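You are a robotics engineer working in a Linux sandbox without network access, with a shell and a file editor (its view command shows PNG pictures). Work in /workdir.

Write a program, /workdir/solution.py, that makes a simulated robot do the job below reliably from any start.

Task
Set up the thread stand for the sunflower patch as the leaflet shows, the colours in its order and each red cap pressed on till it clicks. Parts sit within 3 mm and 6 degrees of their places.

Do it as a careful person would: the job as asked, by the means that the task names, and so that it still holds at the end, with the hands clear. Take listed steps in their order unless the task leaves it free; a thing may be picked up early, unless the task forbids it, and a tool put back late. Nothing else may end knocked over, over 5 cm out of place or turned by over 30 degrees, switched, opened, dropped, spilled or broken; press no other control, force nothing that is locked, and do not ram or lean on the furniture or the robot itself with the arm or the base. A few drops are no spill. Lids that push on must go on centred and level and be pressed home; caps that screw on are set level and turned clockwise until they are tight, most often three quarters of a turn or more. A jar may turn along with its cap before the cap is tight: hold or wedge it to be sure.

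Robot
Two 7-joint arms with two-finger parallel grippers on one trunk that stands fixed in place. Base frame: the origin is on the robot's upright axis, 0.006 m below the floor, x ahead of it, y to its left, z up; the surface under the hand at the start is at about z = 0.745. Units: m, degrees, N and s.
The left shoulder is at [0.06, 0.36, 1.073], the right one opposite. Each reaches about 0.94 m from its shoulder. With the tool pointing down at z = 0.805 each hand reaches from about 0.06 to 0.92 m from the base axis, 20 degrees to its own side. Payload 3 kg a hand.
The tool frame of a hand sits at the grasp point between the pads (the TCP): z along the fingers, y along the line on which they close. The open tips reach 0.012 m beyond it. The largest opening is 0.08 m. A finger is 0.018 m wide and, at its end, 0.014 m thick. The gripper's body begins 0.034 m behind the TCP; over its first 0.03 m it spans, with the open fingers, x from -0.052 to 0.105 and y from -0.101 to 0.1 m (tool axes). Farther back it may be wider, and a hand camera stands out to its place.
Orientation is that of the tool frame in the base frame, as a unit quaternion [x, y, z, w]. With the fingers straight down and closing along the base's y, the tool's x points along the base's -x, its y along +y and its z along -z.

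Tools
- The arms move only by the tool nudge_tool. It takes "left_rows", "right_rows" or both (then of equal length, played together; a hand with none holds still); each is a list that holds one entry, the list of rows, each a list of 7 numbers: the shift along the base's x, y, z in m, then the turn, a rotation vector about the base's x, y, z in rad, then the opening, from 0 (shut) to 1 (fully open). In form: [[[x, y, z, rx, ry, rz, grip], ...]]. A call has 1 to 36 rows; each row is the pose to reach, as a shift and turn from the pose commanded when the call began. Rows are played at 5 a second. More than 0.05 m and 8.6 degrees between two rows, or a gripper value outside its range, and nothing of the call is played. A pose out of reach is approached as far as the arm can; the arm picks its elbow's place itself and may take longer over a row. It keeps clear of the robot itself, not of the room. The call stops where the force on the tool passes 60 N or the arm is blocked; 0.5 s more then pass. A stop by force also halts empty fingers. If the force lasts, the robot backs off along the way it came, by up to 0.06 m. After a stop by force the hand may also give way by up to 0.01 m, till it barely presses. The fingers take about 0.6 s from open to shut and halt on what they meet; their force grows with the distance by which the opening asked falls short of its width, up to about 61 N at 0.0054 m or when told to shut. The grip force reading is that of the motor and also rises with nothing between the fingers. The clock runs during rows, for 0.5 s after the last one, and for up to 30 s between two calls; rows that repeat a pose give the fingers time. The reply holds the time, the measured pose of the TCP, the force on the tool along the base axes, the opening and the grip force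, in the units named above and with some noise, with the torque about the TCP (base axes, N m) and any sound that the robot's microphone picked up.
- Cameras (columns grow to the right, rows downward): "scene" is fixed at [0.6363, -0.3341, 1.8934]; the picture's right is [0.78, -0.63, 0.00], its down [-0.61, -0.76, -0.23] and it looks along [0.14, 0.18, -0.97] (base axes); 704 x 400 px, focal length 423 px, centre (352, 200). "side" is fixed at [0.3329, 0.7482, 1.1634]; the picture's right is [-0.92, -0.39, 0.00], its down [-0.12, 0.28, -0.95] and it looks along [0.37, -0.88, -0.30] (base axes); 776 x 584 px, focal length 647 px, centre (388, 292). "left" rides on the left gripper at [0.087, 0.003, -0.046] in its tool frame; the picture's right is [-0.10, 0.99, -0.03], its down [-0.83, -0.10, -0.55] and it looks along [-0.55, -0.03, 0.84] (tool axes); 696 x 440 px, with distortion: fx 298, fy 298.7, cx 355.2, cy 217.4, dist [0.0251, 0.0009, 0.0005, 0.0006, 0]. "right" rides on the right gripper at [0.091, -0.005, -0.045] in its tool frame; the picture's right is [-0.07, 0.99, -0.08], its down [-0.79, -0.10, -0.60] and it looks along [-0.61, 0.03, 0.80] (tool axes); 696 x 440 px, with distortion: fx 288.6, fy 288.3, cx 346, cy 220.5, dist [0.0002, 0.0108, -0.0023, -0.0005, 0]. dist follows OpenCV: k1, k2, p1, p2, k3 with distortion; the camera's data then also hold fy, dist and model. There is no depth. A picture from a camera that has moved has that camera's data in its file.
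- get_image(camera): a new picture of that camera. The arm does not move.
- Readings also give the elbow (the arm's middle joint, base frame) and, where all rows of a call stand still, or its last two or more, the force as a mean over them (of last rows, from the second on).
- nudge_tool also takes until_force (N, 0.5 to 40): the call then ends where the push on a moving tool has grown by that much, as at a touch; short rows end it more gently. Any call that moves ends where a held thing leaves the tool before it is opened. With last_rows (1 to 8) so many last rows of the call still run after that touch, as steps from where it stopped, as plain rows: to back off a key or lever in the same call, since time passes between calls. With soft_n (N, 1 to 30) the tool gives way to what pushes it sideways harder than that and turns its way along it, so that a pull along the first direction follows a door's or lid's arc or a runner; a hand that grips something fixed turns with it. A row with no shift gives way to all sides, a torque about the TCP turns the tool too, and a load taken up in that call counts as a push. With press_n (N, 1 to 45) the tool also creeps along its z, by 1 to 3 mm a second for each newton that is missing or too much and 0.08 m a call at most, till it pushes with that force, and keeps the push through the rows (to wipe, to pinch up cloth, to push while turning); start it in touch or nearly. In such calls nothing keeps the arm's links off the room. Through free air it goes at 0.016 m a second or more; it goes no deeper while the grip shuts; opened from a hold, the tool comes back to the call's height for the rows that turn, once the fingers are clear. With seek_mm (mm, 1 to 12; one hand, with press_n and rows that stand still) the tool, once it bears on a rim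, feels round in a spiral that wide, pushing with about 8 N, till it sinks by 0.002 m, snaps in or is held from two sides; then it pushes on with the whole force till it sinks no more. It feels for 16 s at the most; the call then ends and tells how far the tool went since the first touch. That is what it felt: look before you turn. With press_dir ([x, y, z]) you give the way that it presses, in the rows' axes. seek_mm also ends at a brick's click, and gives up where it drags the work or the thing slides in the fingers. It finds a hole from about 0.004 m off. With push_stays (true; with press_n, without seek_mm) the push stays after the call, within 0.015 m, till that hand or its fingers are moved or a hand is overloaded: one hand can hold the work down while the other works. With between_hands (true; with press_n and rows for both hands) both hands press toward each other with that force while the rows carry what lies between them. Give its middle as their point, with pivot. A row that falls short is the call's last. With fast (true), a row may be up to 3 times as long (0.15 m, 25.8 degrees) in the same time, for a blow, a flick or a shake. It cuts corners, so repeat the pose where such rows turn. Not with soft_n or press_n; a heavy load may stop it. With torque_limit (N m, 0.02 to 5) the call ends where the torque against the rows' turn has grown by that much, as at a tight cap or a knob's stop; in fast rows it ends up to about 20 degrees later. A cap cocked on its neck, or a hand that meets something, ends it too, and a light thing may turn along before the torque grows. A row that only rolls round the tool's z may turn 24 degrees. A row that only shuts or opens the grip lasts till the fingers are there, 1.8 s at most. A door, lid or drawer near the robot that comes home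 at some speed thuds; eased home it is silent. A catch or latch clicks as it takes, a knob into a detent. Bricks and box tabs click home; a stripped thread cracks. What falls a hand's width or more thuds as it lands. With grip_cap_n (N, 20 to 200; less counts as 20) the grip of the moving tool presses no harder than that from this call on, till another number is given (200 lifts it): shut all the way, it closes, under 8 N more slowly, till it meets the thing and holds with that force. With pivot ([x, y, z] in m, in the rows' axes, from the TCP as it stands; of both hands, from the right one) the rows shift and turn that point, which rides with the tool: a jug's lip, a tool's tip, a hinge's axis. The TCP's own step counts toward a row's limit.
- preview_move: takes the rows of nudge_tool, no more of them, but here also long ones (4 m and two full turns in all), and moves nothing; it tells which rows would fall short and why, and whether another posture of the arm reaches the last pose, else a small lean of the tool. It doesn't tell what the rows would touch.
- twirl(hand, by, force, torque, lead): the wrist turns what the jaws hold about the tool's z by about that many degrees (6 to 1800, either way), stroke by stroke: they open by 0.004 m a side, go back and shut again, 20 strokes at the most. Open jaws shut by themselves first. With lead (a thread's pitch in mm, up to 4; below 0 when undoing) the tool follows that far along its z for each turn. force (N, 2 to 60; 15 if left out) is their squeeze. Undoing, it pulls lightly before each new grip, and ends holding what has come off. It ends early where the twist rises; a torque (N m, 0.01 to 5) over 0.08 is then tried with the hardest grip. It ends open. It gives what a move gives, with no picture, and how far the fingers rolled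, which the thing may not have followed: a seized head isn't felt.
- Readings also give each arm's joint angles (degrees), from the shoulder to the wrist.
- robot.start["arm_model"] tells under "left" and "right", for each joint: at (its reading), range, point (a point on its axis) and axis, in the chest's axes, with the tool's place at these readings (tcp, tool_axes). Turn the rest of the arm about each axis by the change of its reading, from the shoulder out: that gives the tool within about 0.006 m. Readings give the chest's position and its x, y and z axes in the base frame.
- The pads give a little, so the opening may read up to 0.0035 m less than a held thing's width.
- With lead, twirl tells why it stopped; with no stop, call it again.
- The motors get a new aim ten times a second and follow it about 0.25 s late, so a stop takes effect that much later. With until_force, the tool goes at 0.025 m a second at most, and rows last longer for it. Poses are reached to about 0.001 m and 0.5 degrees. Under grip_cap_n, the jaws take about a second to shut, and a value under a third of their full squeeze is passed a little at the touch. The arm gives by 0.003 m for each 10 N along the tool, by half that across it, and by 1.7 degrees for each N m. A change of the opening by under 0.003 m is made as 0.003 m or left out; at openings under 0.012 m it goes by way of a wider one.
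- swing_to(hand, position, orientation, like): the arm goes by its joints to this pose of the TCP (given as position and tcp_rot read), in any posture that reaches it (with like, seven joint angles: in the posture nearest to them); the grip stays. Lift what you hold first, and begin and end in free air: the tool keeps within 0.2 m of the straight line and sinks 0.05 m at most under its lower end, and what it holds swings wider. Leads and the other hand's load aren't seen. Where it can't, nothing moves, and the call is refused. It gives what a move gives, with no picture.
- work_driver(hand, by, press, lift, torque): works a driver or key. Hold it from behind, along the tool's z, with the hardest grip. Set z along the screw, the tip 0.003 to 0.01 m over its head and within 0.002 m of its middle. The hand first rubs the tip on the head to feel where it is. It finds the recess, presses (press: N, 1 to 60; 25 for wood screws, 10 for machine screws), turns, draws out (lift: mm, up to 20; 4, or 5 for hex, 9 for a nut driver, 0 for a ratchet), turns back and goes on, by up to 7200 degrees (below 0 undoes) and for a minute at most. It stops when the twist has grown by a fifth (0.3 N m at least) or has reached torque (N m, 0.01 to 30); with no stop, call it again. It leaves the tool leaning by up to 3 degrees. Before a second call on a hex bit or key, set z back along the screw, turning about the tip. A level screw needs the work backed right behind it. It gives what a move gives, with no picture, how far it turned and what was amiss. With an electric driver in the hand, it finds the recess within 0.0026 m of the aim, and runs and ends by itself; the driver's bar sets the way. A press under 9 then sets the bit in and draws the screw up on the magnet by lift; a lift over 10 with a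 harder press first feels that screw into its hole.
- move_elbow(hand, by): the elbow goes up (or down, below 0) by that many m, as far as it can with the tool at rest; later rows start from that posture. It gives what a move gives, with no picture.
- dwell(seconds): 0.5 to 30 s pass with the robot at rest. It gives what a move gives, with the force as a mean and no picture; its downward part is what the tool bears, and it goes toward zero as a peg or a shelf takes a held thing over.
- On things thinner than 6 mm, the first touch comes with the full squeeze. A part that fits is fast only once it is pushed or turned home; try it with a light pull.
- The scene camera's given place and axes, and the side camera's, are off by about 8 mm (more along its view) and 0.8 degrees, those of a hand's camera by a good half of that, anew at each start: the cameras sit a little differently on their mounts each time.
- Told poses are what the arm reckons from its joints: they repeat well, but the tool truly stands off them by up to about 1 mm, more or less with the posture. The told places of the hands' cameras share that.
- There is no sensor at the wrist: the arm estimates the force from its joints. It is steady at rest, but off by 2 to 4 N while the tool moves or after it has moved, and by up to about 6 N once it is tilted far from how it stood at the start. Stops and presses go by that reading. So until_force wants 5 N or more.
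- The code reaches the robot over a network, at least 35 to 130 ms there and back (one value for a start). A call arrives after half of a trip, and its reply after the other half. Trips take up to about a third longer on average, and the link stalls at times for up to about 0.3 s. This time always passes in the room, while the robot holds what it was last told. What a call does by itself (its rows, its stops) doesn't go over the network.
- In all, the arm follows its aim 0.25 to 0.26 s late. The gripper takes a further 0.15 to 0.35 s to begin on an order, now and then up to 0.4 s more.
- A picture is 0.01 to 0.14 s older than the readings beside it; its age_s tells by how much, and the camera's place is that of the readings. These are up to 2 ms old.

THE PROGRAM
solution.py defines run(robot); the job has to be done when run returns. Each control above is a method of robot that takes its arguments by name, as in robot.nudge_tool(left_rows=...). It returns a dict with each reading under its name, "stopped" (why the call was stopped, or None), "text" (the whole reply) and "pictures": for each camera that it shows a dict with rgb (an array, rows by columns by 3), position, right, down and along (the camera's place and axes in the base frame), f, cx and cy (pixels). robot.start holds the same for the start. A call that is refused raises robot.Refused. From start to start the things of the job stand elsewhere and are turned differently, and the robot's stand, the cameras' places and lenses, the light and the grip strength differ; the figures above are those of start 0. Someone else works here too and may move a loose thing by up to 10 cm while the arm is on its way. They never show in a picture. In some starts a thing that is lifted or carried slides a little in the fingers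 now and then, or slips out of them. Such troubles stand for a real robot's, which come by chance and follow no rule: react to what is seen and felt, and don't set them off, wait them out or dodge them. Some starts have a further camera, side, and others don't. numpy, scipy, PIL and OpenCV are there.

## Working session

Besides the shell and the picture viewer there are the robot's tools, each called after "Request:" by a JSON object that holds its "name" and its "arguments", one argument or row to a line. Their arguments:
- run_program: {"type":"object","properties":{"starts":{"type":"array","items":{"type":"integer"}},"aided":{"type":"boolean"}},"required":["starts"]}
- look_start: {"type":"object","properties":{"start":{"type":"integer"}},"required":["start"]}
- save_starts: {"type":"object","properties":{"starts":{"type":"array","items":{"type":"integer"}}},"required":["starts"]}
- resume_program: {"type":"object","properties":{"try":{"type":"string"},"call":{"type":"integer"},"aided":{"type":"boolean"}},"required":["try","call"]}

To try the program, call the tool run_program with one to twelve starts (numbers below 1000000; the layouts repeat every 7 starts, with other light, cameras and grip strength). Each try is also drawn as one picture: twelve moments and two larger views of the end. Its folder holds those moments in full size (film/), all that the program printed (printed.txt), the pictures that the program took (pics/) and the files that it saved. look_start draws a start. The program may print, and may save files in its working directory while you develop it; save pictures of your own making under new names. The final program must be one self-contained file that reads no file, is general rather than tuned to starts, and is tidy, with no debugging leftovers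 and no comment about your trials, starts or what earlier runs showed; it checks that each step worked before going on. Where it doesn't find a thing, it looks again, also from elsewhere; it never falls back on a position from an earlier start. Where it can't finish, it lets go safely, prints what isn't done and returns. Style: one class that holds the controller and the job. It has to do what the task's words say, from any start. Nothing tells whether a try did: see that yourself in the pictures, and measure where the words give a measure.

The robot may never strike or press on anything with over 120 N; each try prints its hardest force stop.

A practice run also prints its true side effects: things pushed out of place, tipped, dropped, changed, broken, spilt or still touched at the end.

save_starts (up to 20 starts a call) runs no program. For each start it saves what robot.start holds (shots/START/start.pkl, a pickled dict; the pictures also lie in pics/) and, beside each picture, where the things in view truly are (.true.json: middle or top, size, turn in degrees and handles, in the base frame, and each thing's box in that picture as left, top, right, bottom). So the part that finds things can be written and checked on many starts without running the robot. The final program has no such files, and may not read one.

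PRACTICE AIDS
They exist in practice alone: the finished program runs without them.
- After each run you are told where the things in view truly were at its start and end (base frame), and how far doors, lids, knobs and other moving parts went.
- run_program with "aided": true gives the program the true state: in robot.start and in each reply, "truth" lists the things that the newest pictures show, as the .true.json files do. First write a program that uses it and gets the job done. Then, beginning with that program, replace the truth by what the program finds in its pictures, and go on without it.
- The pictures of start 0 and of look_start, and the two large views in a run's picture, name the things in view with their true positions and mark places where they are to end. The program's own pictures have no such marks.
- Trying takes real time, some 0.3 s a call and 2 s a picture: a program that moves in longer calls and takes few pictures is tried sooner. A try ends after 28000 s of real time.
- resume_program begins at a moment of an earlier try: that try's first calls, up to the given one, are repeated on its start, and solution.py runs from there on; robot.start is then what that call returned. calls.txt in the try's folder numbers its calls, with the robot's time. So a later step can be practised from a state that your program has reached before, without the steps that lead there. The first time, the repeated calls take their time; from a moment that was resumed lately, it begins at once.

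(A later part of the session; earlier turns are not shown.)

View /workdir/v/a.jpg

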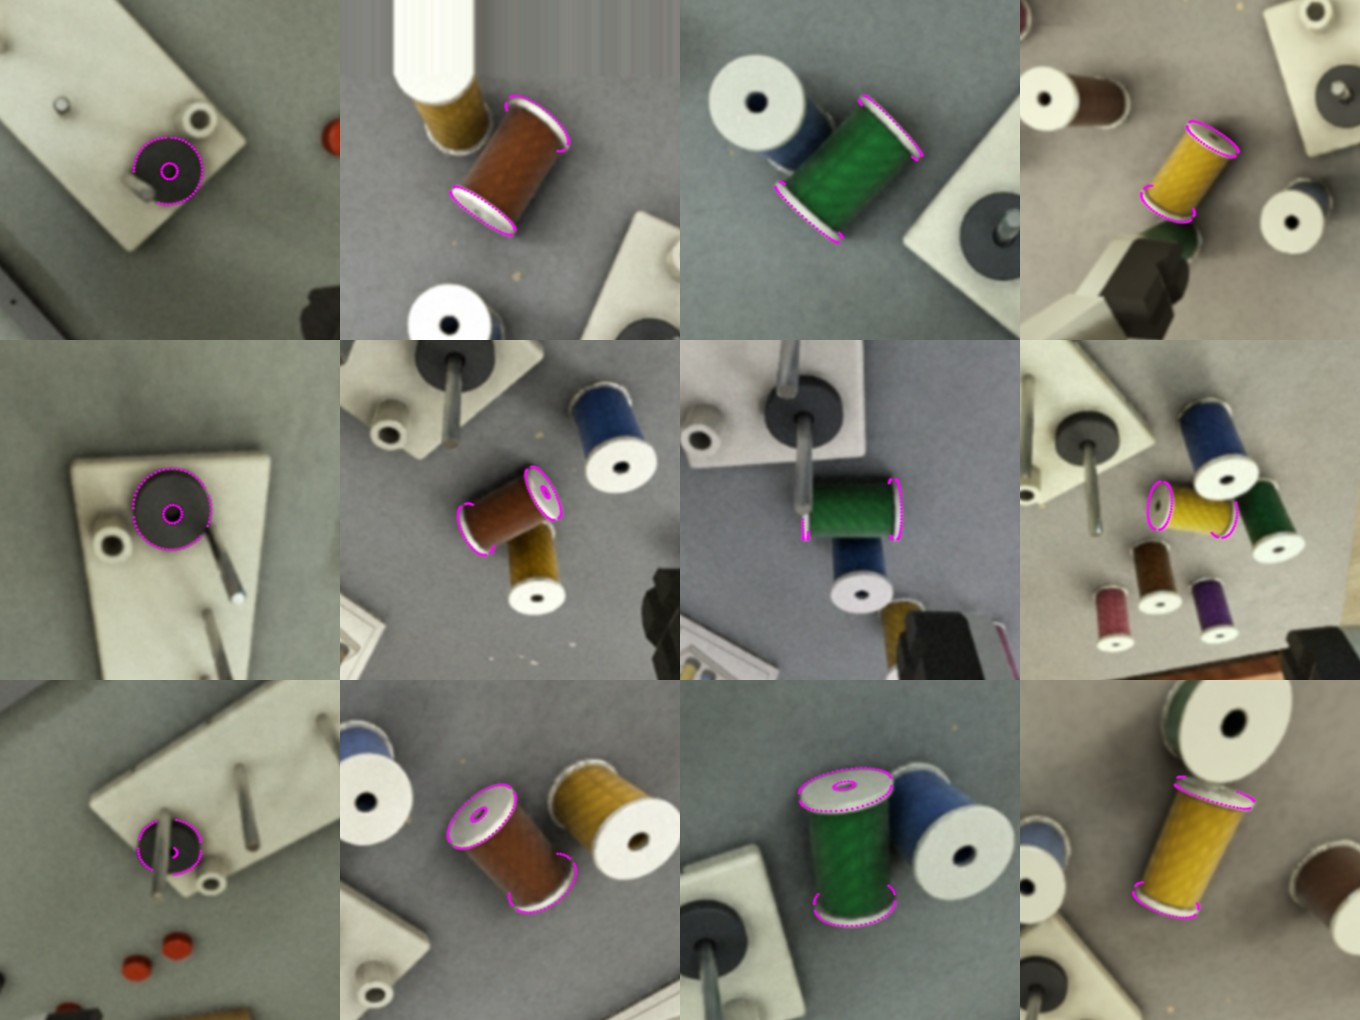

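```bash
cd /workdir && wc -l src/*.py dev/*.py && cat src/10_head.py src/20_geometry.py src/30_vision.py
```

```text
    49 src/10_head.py
   243 src/20_geometry.py
   155 src/30_vision.py
   229 src/35_detect.py
   194 src/37_fallen.py
   289 src/40_arm.py
   262 src/50_job.py
   143 src/55_plan.py
   111 src/58_track.py
   219 src/60_handle.py
    95 src/90_run.py
    13 dev/bar1.py
    19 dev/bar2.py
    26 dev/base0.py
    36 dev/base1.py
    21 dev/col1.py
    15 dev/col2.py
    28 dev/dims.py
    45 dev/dims2.py
    39 dev/dims3.py
    56 dev/dims4.py
     5 dev/ed.py
    12 dev/fallen.py
    17 dev/find.py
    16 dev/findset.py
    16 dev/held.py
    19 dev/heldset.py
    28 dev/kin.py
    32 dev/leaf.py
    19 dev/leaf2.py
    34 dev/lib.py
    13 dev/mastdbg.py
    12 dev/mont.py
    33 dev/odd.py
    12 dev/prof.py
    16 dev/replan.py
    18 dev/rescue.py
     7 dev/resume.py
    10 dev/showheld.py
  1416 dev/solution_006.py
    66 dev/tail.py
    36 dev/world.py
     7 dev/zoom.py
  4131 total
"""Sets up the thread stand as its leaflet shows: seats, reels, caps, masts, guide bar.

Parts are measured by fitting their outlines in the pictures of the hand cameras, whose mounts are
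calibrated first. The hands lean, with the camera on the upper side, so that they reach farther and
see the held part and its place together from above. Lengths are in m, angles in degrees.
"""
import itertools
import re
from types import SimpleNamespace

import cv2
import numpy as np
from scipy.optimize import linear_sum_assignment
from scipy.spatial import KDTree
from scipy.spatial.transform import Rotation

MM = 0.001
UP = np.array([0.0, 0.0, 1.0])
SIDE = {"left": 1, "right": -1}
FULL_OPENING = 0.08
PICK_GAP, RELEASE_GAP = 5 * MM, 3 * MM
HOVER = 0.06

# Proportions of the kit in mm. Its true size is measured and scales them all.
KIT = SimpleNamespace(
    plate_x=129.8, plate_y=55.8, plate_h=18.0, plate_round=3.2,
    pitch=60.0, spindle_y=-22.0, spindle_r=3.9, spindle_h=101.0, tip_r=2.5, tip_h=2.5,
    socket_x=92.0, socket_y=36.0, socket_r=11.0, socket_h=40.0, socket_bore=6.2,
    seat_r=22.0, seat_h=11.0, seat_round=1.7, seat_bore=5.2,
    reel_r=19.85, reel_h=62.0, flange_h=3.0, thread_r=17.0, reel_bore=4.5,
    cap_r=13.7, cap_h=13.0, cap_round=2.0, cap_bore=4.2,
    mast_r=5.8, mast_h=156.0, pin_r=4.0, pin_h=16.0, pin_tip=5.0,
    bar_x=110.0, bar_y=9.0, bar_h=13.0, bar_bore=4.1, eye_r=1.7, eye_pitch=40.0,
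    block_x=59.8, block_y=29.3, block_h=28.0, block_hole=30.0, block_floor=8.0,
    leaflet_w=435.0, leaflet_h=311.0, leaflet_slope=60.0)

# What marks the inside of an outline, as weights of red, green and blue; ANY takes any contrast.
LIGHT, DARK, RED, WOOD, ANY = range(5)
TONES = np.array([[0.33, 0.34, 0.33], [-0.33, -0.34, -0.33], [1, -0.7, -0.3], [1, 0, -1], [0, 0, 0]])
CHANCE_SUPPORT = 0.3  # so much of an outline finds edges where there is no such thing

# Thread colours: hue, and chroma as a share of white.
THREADS = {"blue": (-138, 0.15), "green": (118, 0.10), "yellow": (42, 0.33), "brown": (22, 0.10),
           "pink": (-20, 0.19), "purple": (-86, 0.11)}
# The leftmost reel's place in the leaflet's drawings (shares of width and height), and the step to the next.
DRAWN_REELS = {"step 3": (0.554, 0.680), "finished": (0.553, 0.202)}
DRAWN_STEP = np.array([0.0433, -0.0085])


# ---------------------------------------------------------------- shapes

def unit(v):
    return v / np.maximum(np.linalg.norm(v, axis=-1, keepdims=True), 1e-12)


def flat(v):
    return np.asarray(v) * [1, 1, 0]


def span(a, b):
    """Distance on the ground plan."""
    return np.linalg.norm((np.asarray(a) - b)[..., :2], axis=-1)


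def wrap(angle, period=360):
    return (angle + period / 2) % period - period / 2


def bearing(v):
    return np.degrees(np.arctan2(v[..., 1], v[..., 0]))


def turn(rotvec):
    return Rotation.from_rotvec(rotvec).as_matrix()


def yawed(angle):
    return turn(np.radians(angle) * UP)


def pointing(axis):
    """Axes whose z is the given direction and whose y is level."""
    return yawed(bearing(axis)) @ turn([0, np.arccos(np.clip(axis[2], -1, 1)), 0])


def lean(thing):
    return np.degrees(np.arccos(np.clip(thing.R[2, 2], -1, 1)))


def rod(r, z0, z1, tone=None, x=0.0, y=0.0, fillet=0.0, weight=1.0):
    return SimpleNamespace(round=True, mid=np.array([x, y, (z0 + z1) / 2]) * MM, tone=tone, weight=weight,
                           half=np.array([r, r, (z1 - z0) / 2]) * MM, fillet=fillet * MM)


def box(hx, hy, z0, z1, tone=None, x=0.0, y=0.0, fillet=0.0, weight=1.0):
    solid = rod(hx, z0, z1, tone, x, y, fillet, weight)
    solid.round, solid.half[1] = False, hy * MM
    return solid


def hole(r, z, x=0.0, y=0.0, weight=1.0):
    return rod(r, z, z, DARK, x, y, weight=weight)


def kit_shapes(k):
    """The solids of each kind of thing, about the middle of its underside."""
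    stand = [box(k.plate_x, k.plate_y, 0, k.plate_h, LIGHT, fillet=k.plate_round, weight=0.6)]
    for x in (np.arange(4) - 1.5) * k.pitch:
        stand.append(rod(k.spindle_r, k.plate_h, k.spindle_h - k.tip_h, ANY, x, k.spindle_y))
        stand.append(rod(k.tip_r, k.spindle_h - k.tip_h, k.spindle_h, None, x, k.spindle_y))
    for x in (-k.socket_x, k.socket_x):
        stand.append(rod(k.socket_r, k.plate_h, k.socket_h, None, x, k.socket_y))
        stand.append(hole(k.socket_bore, k.socket_h, x, k.socket_y))
    bar = [box(k.bar_x, k.bar_y, 0, k.bar_h, ANY, weight=0.1)]
    bar += [hole(k.bar_bore, k.bar_h, x) for x in (-k.socket_x, k.socket_x)]
    bar += [hole(k.eye_r, k.bar_h, x, weight=0.6) for x in (np.arange(4) - 1.5) * k.eye_pitch]
    return {
        "stand": stand,
        "bar": bar,
        "seat": [rod(k.seat_r, 0, k.seat_h, DARK, fillet=k.seat_round), hole(k.seat_bore, k.seat_h, weight=0.3)],
        "cap": [rod(k.cap_r, 0, k.cap_h, RED, fillet=k.cap_round)],
        "reel": [rod(k.reel_r, k.reel_h - k.flange_h, k.reel_h, LIGHT), hole(k.reel_bore, k.reel_h, weight=0.3),
                 rod(k.thread_r, k.flange_h, k.reel_h - k.flange_h), rod(k.reel_r, 0, k.flange_h, LIGHT, weight=0.5)],
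        "mast": [rod(k.mast_r, 0, k.mast_h - k.pin_h, ANY), rod(k.pin_r, k.mast_h - k.pin_h, k.mast_h - k.pin_tip, ANY),
                 rod(k.tip_r, k.mast_h - k.pin_tip, k.mast_h)],
        "block": [box(k.block_x, k.block_y, 0, k.block_h, WOOD)],
        "leaflet": [box(k.leaflet_w / 2, k.leaflet_h / 2, -1, 0, LIGHT, y=k.leaflet_h / 2)],
    }


SHAPES = kit_shapes(KIT)
# The parts in the order of the leaflet's steps, with their half sizes in mm.
PARTS = {"seat": (KIT.seat_r, KIT.seat_r, KIT.seat_h / 2), "reel": (KIT.reel_r, KIT.reel_r, KIT.reel_h / 2),
         "cap": (KIT.cap_r, KIT.cap_r, KIT.cap_h / 2), "mast": (KIT.mast_r, KIT.mast_r, KIT.mast_h / 2),
         "bar": (KIT.bar_x, KIT.bar_y, KIT.bar_h / 2)}
REVERSIBLE = ("seat", "reel", "bar")
RODS = ("mast", "bar")


def make(kind, p, R=None, size=1.0):
    return SimpleNamespace(kind=kind, shape=SHAPES[kind], p=np.array(p, float), R=np.eye(3) if R is None else np.array(R),
                           size=size, colour=None, place=None, presses=0, clicked=False)


def altered(original, **changes):
    return SimpleNamespace(**{**vars(original), **changes})


def spot(thing, x=0.0, y=0.0, z=0.0):
    """A point of a thing, given in the kit's mm, in the base frame."""
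    return thing.p + thing.R @ np.array([x, y, z]) * MM * thing.size


def middle(part):
    return spot(part, z=PARTS[part.kind][2])


def posed(part, centre, R):
    """A part with its middle at a point, and with these axes."""
    return altered(part, p=centre - R[:, 2] * PARTS[part.kind][2] * MM * part.size, R=R)


def flipped(part):
    return posed(part, middle(part), part.R * [1, -1, -1])


def places_on(carrier, kind):
    """The places for a kind of part on the stand or the block, from left to right.

    'at' is the part's underside when it is home, 'depth' its way there from the first touch.
    """
    k = KIT
    spindles = [((i - 1.5) * k.pitch, k.spindle_y) for i in range(4)]
    plan, home, entry = {
        ("stand", "seat"): (spindles, k.plate_h, k.spindle_h),
        ("stand", "reel"): (spindles, k.plate_h + k.seat_h, k.spindle_h),
        ("stand", "cap"): (spindles, k.plate_h + k.seat_h + k.reel_h, k.spindle_h),
        ("stand", "mast"): ([(-k.socket_x, k.socket_y), (k.socket_x, k.socket_y)], k.plate_h, k.socket_h),
        ("stand", "bar"): ([(0, k.socket_y)], k.plate_h + k.mast_h - k.pin_h, k.plate_h + k.mast_h),
        ("block", "mast"): ([(-k.block_hole, 0), (k.block_hole, 0)], k.block_floor, k.block_h),
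    }[carrier.kind, kind]
    return [SimpleNamespace(carrier=carrier, at=(x, y, home), depth=(entry - home) * MM * carrier.size) for x, y in plan]


def finger_shape(opening):
    """Both fingers in the tool frame."""
    y = opening / 2 / MM
    return [solid for s in (1, -1) for solid in (
        box(9, 7.5, -9, 12, y=s * (y + 7.5)), box(10, 8.5, -22, -9, y=s * (y + 13.5)),
        box(11, 13.5, -44, -22, y=s * (y + 13.5)))]


def pack(things):
    """All solids of some things as arrays: middle, axes, half sizes, roundness."""
    rows = [(t.p + t.R @ s.mid * t.size, t.R, (s.half - 0.4 * s.fillet) * t.size, s.round)
            for t in things for s in t.shape if s.half[2] > 0]
    return [np.array(column) for column in zip(*rows)]


def surface_points(shape):
    """Points spread over a shape's faces."""
    points = []
    for solid in (s for s in shape if s.half[2] > 0):
        spacing = np.clip(np.sort(solid.half)[1] / 6, 5 * MM, 20 * MM)
        ticks = [np.linspace(-1, 1, 2 + int(2 * half / spacing)) for half in solid.half]
        grid = np.array(list(itertools.product(*ticks)))
        grid = grid[abs(grid).max(1) == 1]
        if solid.round:
            grid[:, :2] = unit(grid[:, :2]) * abs(grid[:, :2]).max(1)[:, None]
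        points.append(solid.mid + grid * solid.half)
    return np.vstack(points)


SURFACES = {kind: surface_points(shape) for kind, shape in SHAPES.items()}


def surface(*things):
    points = [SURFACES[t.kind] if t.kind in SURFACES else surface_points(t.shape) for t in things]
    return np.vstack([np.zeros((0, 3))] + [t.p + local @ t.R.T * t.size for t, local in zip(things, points)])


def hidden(eye, points, things, grow):
    """Which points lie behind or inside the things, each grown by a margin."""
    if not things or not len(points):
        return np.zeros(len(points), bool)
    mid, axes, half, is_round = pack(things)
    half = (half + grow)[:, None]
    start = np.einsum("sj,sjk->sk", eye - mid, axes)[:, None]
    ray = (points - eye) @ axes + 1e-12
    lo, hi = (-half - start) / ray, (half - start) / ray
    enter, leave = np.minimum(lo, hi).max(2), np.maximum(lo, hi).min(2)
    a, b = (ray[..., :2] ** 2).sum(2), (ray * start)[..., :2].sum(2)
    reach = b * b - a * ((start[..., :2] ** 2).sum(2) - half[..., 0] ** 2)
    root = np.sign(reach) * np.sqrt(abs(reach))
    enter = np.where(is_round[:, None], np.maximum(enter, (-b - root) / a), enter)
    leave = np.where(is_round[:, None], np.minimum(leave, (-b + root) / a), leave)
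    return (np.maximum(enter, 0) < np.minimum(leave, 1)).any(0)


def inside(point, things, grow):
    return hidden(point + 1e-5, point[None], things, grow)[0]


def solid_outline(solid, eye):
    """Points, tangents and outward directions of a solid's outline, seen from a point in its thing's frame."""
    eye = eye - solid.mid
    half = solid.half - solid.fillet
    if solid.round:
        angle = np.linspace(0, 2 * np.pi, int(np.clip(solid.half[0] / MM * 4, 12, 56)), endpoint=False)
        wall = np.stack([np.cos(angle), np.sin(angle), 0 * angle], 1)
        rim = wall * half
    else:
        wall, rim = [], []
        for axis, sign in itertools.product((0, 1), (1, -1)):
            count = int(np.clip(solid.half[1 - axis] / MM / 2.5, 6, 40))
            for t in np.linspace(-1, 1, count + 2)[1:-1]:
                wall.append(sign * np.eye(3)[axis])
                rim.append((wall[-1] + t * np.eye(3)[1 - axis]) * half)
        wall, rim = np.array(wall), np.array(rim)
    if solid.half[2] == 0:
        shown = np.full(len(rim), unit(eye)[2] > 0.3)
        return rim[shown] + solid.mid, np.cross(UP, wall)[shown], wall[shown]
    pieces = []
    facing = ((eye - rim) * wall).sum(1) > 0
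    for sign in (1, -1):
        shown = facing != (sign * eye[2] > half[2])
        pieces.append((rim[shown] + sign * half * UP, np.cross(UP, wall)[shown], wall[shown] + sign * UP))
    away = np.hypot(eye[0], eye[1])
    if solid.round and away > half[0] and half[2] > 4 * MM:
        heights = np.linspace(-half[2], half[2], int(np.clip(solid.half[2] / MM / 1.5, 3, 30)) + 2)[1:-1, None]
        for sign in (1, -1):
            angle = np.arctan2(eye[1], eye[0]) + sign * np.arccos(half[0] / away)
            out = np.array([np.cos(angle), np.sin(angle), 0])
            pieces.append((out * half + heights * UP, 0 * heights + UP, 0 * heights + out))
    points, tangent, outward = (np.vstack(column) for column in zip(*pieces))
    normal = unit(np.cross(tangent, eye - points))
    normal *= np.sign((normal * outward).sum(1))[:, None]
    return points + solid.mid + solid.fillet * normal, tangent, normal


def outline(thing, eye):
    """Points, tangents, outward directions, tones and weights of a thing's outline in the base frame."""
    local_eye = (eye - thing.p) @ thing.R / thing.size
    pieces = []
    for solid in thing.shape:
        if solid.tone is not None:
            points, tangent, outward = solid_outline(solid, local_eye)
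            pieces.append((thing.p + points @ thing.R.T * thing.size, tangent @ thing.R.T, outward @ thing.R.T,
                           np.full(len(points), solid.tone), np.full(len(points), solid.weight)))
    return [np.concatenate(column) for column in zip(*pieces)]


# ---------------------------------------------------------------- measuring in pictures

def make_shot(picture, hand=None):
    """A picture with its camera. 'fingers' lists what of the robot is in the way."""
    axes = Rotation.from_matrix(np.stack([picture[k] for k in ("right", "down", "along")], 1)).as_matrix()
    return SimpleNamespace(
        rgb=cv2.GaussianBlur(np.asarray(picture["rgb"], np.float32), (0, 0), 0.8), hand=hand,
        eye=np.array(picture["position"], float), axes=axes, dist=picture.get("dist", np.zeros(5)),
        focal=np.array([picture["f"], picture.get("fy", picture["f"])]),
        centre=np.array([picture["cx"], picture["cy"]]) - 0.5, fingers=[], slack=7 * MM)


def distort(shot, xy):
    k1, k2, p1, p2, k3 = shot.dist
    x, y = np.moveaxis(np.clip(xy, -3, 3), -1, 0)
    r2 = np.minimum(x * x + y * y, 3.5)
    gain = 1 + r2 * (k1 + r2 * (k2 + r2 * k3))
    return np.stack([x * gain + 2 * p1 * x * y + p2 * (r2 + 2 * x * x),
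                     y * gain + 2 * p2 * x * y + p1 * (r2 + 2 * y * y)], -1)


def project(shot, points):
    seen = (points - shot.eye) @ shot.axes
    return distort(shot, seen[..., :2] / np.maximum(seen[..., 2:], 1e-4)) * shot.focal + shot.centre


def rays(shot, pixels):
    goal = (pixels - shot.centre) / shot.focal
    xy = goal
    for _ in range(8):
        xy = xy + 0.85 * (goal - distort(shot, xy))
    return np.concatenate([xy, np.ones_like(xy[..., :1])], -1) @ shot.axes.T


def at_height(shot, pixels, z):
    ray = rays(shot, pixels)
    return shot.eye + ray * (z - shot.eye[2]) / np.minimum(ray[..., 2:], -1e-3)


def in_frame(shot, pixels, border=3):
    return ((pixels >= border) & (pixels <= np.array(shot.rgb.shape[1::-1]) - 1 - border)).all(-1)


def sample(image, pixels):
    grid = np.asarray(pixels, np.float32)
    values = cv2.remap(image, grid.reshape(len(grid), -1, 2), None, cv2.INTER_LINEAR, borderMode=cv2.BORDER_REPLICATE)
    return values.reshape(grid.shape[:-1] + image.shape[2:])


def in_sight(shot, points, others=()):
    return (in_frame(shot, project(shot, points)) & ~hidden(shot.eye, points, shot.fingers, shot.slack)
            & ~hidden(shot.eye, points, others, 1.5 * MM))


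def visible_outline(shot, thing, others):
    """The part of a thing's outline that a picture shows, with its pixels and their outward normals."""
    columns = outline(thing, shot.eye)
    own = ~hidden(shot.eye, columns[0], [thing], -0.3 * MM)
    shown = own & in_sight(shot, columns[0], others)
    points, tangent, outward, tone, weight = (column[shown] for column in columns)
    pixels = project(shot, points)
    normal = unit(project(shot, points + 1e-4 * tangent) - pixels)[:, ::-1] * [1, -1]
    normal *= np.sign(((project(shot, points + 1e-4 * outward) - pixels) * normal).sum(1))[:, None]
    return SimpleNamespace(shot=shot, points=points, pixels=pixels, normal=normal, tone=tone, weight=weight,
                           share=shown.sum() / max(own.sum(), 1))


def contrast(step, tone):
    """How well colour steps (inside less outside; points first, colours last) agree with the tones."""
    shape = (len(tone),) + (1,) * (step.ndim - 2)
    return np.where((tone == ANY).reshape(shape), 0.6 * np.linalg.norm(step, axis=-1),
                    (step * TONES[tone].reshape(shape + (3,))).sum(-1))


def slide(shots, thing, others, reach, axes=((1, 0, 0), (0, 1, 0))):
    """The thing shifted along one or two axes, by up to reach, to where its outline has the best 'score'."""
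    edges = [e for e in (visible_outline(shot, thing, others) for shot in shots) if len(e.points) >= 12]
    if not edges:
        return altered(thing, score=0.0)
    pixel_sizes = [np.linalg.norm(e.points.mean(0) - e.shot.eye) / e.shot.focal[0] for e in edges]
    step = max(1.3 * min(pixel_sizes), reach / (18 if len(axes) > 1 else 80))
    ticks = np.arange(-int(reach / step), int(reach / step) + 1) * step
    shifts = np.array(list(itertools.product(ticks, repeat=len(axes)))) @ axes
    score = 0
    for edge, pixel_size in zip(edges, pixel_sizes):
        keep = slice(None, None, 1 + len(edge.points) // 150)
        pixels, rgb = project(edge.shot, edge.points[keep, None] + shifts), edge.shot.rgb
        across = edge.normal[keep, None] * max(step / pixel_size, 1.3)
        strength = contrast(sample(rgb, pixels - across) - sample(rgb, pixels + across), edge.tone[keep])
        score += (strength / (abs(strength) + 20)).sum(0) / (len(pixels) + 10) / len(shots)
    return altered(thing, p=thing.p + shifts[score.argmax()], score=score.max())


def find_edges(shot, thing, others, reach):
    """For each outline point: how many pixels outward the picture's edge lies, and how clear it is."""
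    edge = visible_outline(shot, thing, others)
    if len(edge.points) < 6:
        return None
    ticks = np.arange(-reach - 1.5, reach + 1.51, 0.5)
    line = edge.pixels[:, None] + ticks[:, None] * edge.normal[:, None]
    along = edge.normal[:, None, ::-1] * [1, -1]
    profile = sum(sample(shot.rgb, line + t * along) for t in (-1, 0, 1)) / 3
    strength = contrast(profile[:, :-4] - profile[:, 4:], edge.tone)
    before, here, after, ticks = strength[:, :-2], strength[:, 1:-1], strength[:, 2:], ticks[3:-3]
    merit = np.where((here >= before) & (here > after), np.maximum(here, 0), 0) * np.exp(-0.7 * (ticks / reach) ** 2)
    best = np.arange(len(merit)), merit.argmax(1)
    bend = np.minimum(before[best] - 2 * here[best] + after[best], -1e-6)
    edge.offset = ticks[best[1]] + np.clip(0.25 * (before[best] - after[best]) / bend, -0.25, 0.25)
    edge.clear = np.where(merit[best] > 0, np.clip((here[best] - 2.5) / 10, 0, 1), 0)
    edge.slope = np.stack([((project(shot, edge.points + 1e-4 * axis) - edge.pixels) * edge.normal).sum(1) / 1e-4
                           for axis in np.eye(3)], 1)
    return edge


def robust_solve(jacobian, offset, weight, stiffness, drift, width):
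    """The step that explains most offsets, with a prior that pulls the drift so far back to zero."""
    step = np.zeros(jacobian.shape[1])
    for scale in np.geomspace(max(width, 0.5), max(width / 6, 0.4), 6):
        w = weight / (1 + ((offset - jacobian @ step) / scale) ** 2) ** 2
        step = np.linalg.solve(jacobian.T @ (jacobian * w[:, None]) + np.diag(stiffness),
                               jacobian.T @ (w * offset) - stiffness * drift)
    return step


def fit(shots, thing, others, freedom, reaches=(5, 3, 2), pivot=None, frame=None):
    """The thing fitted to the pictures' edges.

    It tells which 'share' of its outline is in sight, the 'support' that this finds, and the 'evidence' of both.
    freedom: expected shift (mm) along and turn (degrees) about the frame's axes, and change of size (%).
    """
    frame = np.eye(3) if frame is None else frame
    pivot = thing.p if pivot is None else pivot
    sigma = np.concatenate([np.multiply(freedom[:3], MM), np.radians(freedom[3:6]), [freedom[6] / 100]])
    drift = np.zeros(7)
    thing = altered(thing, support=0.0, share=0.0, evidence=0.0)
    for reach in reaches:
        edges = [e for e in (find_edges(shot, thing, others, reach) for shot in shots) if e]
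        if not edges:
            break
        slope, points, offset, clear, weight = (np.concatenate([getattr(e, name) for e in edges])
                                                for name in ("slope", "points", "offset", "clear", "weight"))
        arm = points - pivot
        jacobian = np.hstack([slope @ frame, np.cross(arm, slope) @ frame, (arm * slope).sum(1)[:, None]])
        step = robust_solve(jacobian, offset, clear * weight, (sigma + 1e-8) ** -2, drift, reach)
        drift += step
        R = turn(frame @ step[3:6])
        found = (abs(offset - jacobian @ step) < 1.0) * np.minimum(3 * clear, 1)
        thing = altered(thing, p=pivot + frame @ step[:3] + R @ (thing.p - pivot) * (1 + step[6]), R=R @ thing.R,
                        size=thing.size * (1 + step[6]), support=np.average(found, weights=weight),
                        share=max(e.share for e in edges))
        thing.evidence = (thing.support - CHANCE_SUPPORT) * sum(e.share for e in edges) / len(shots)
        pivot = pivot + frame @ step[:3]
    return thing
```

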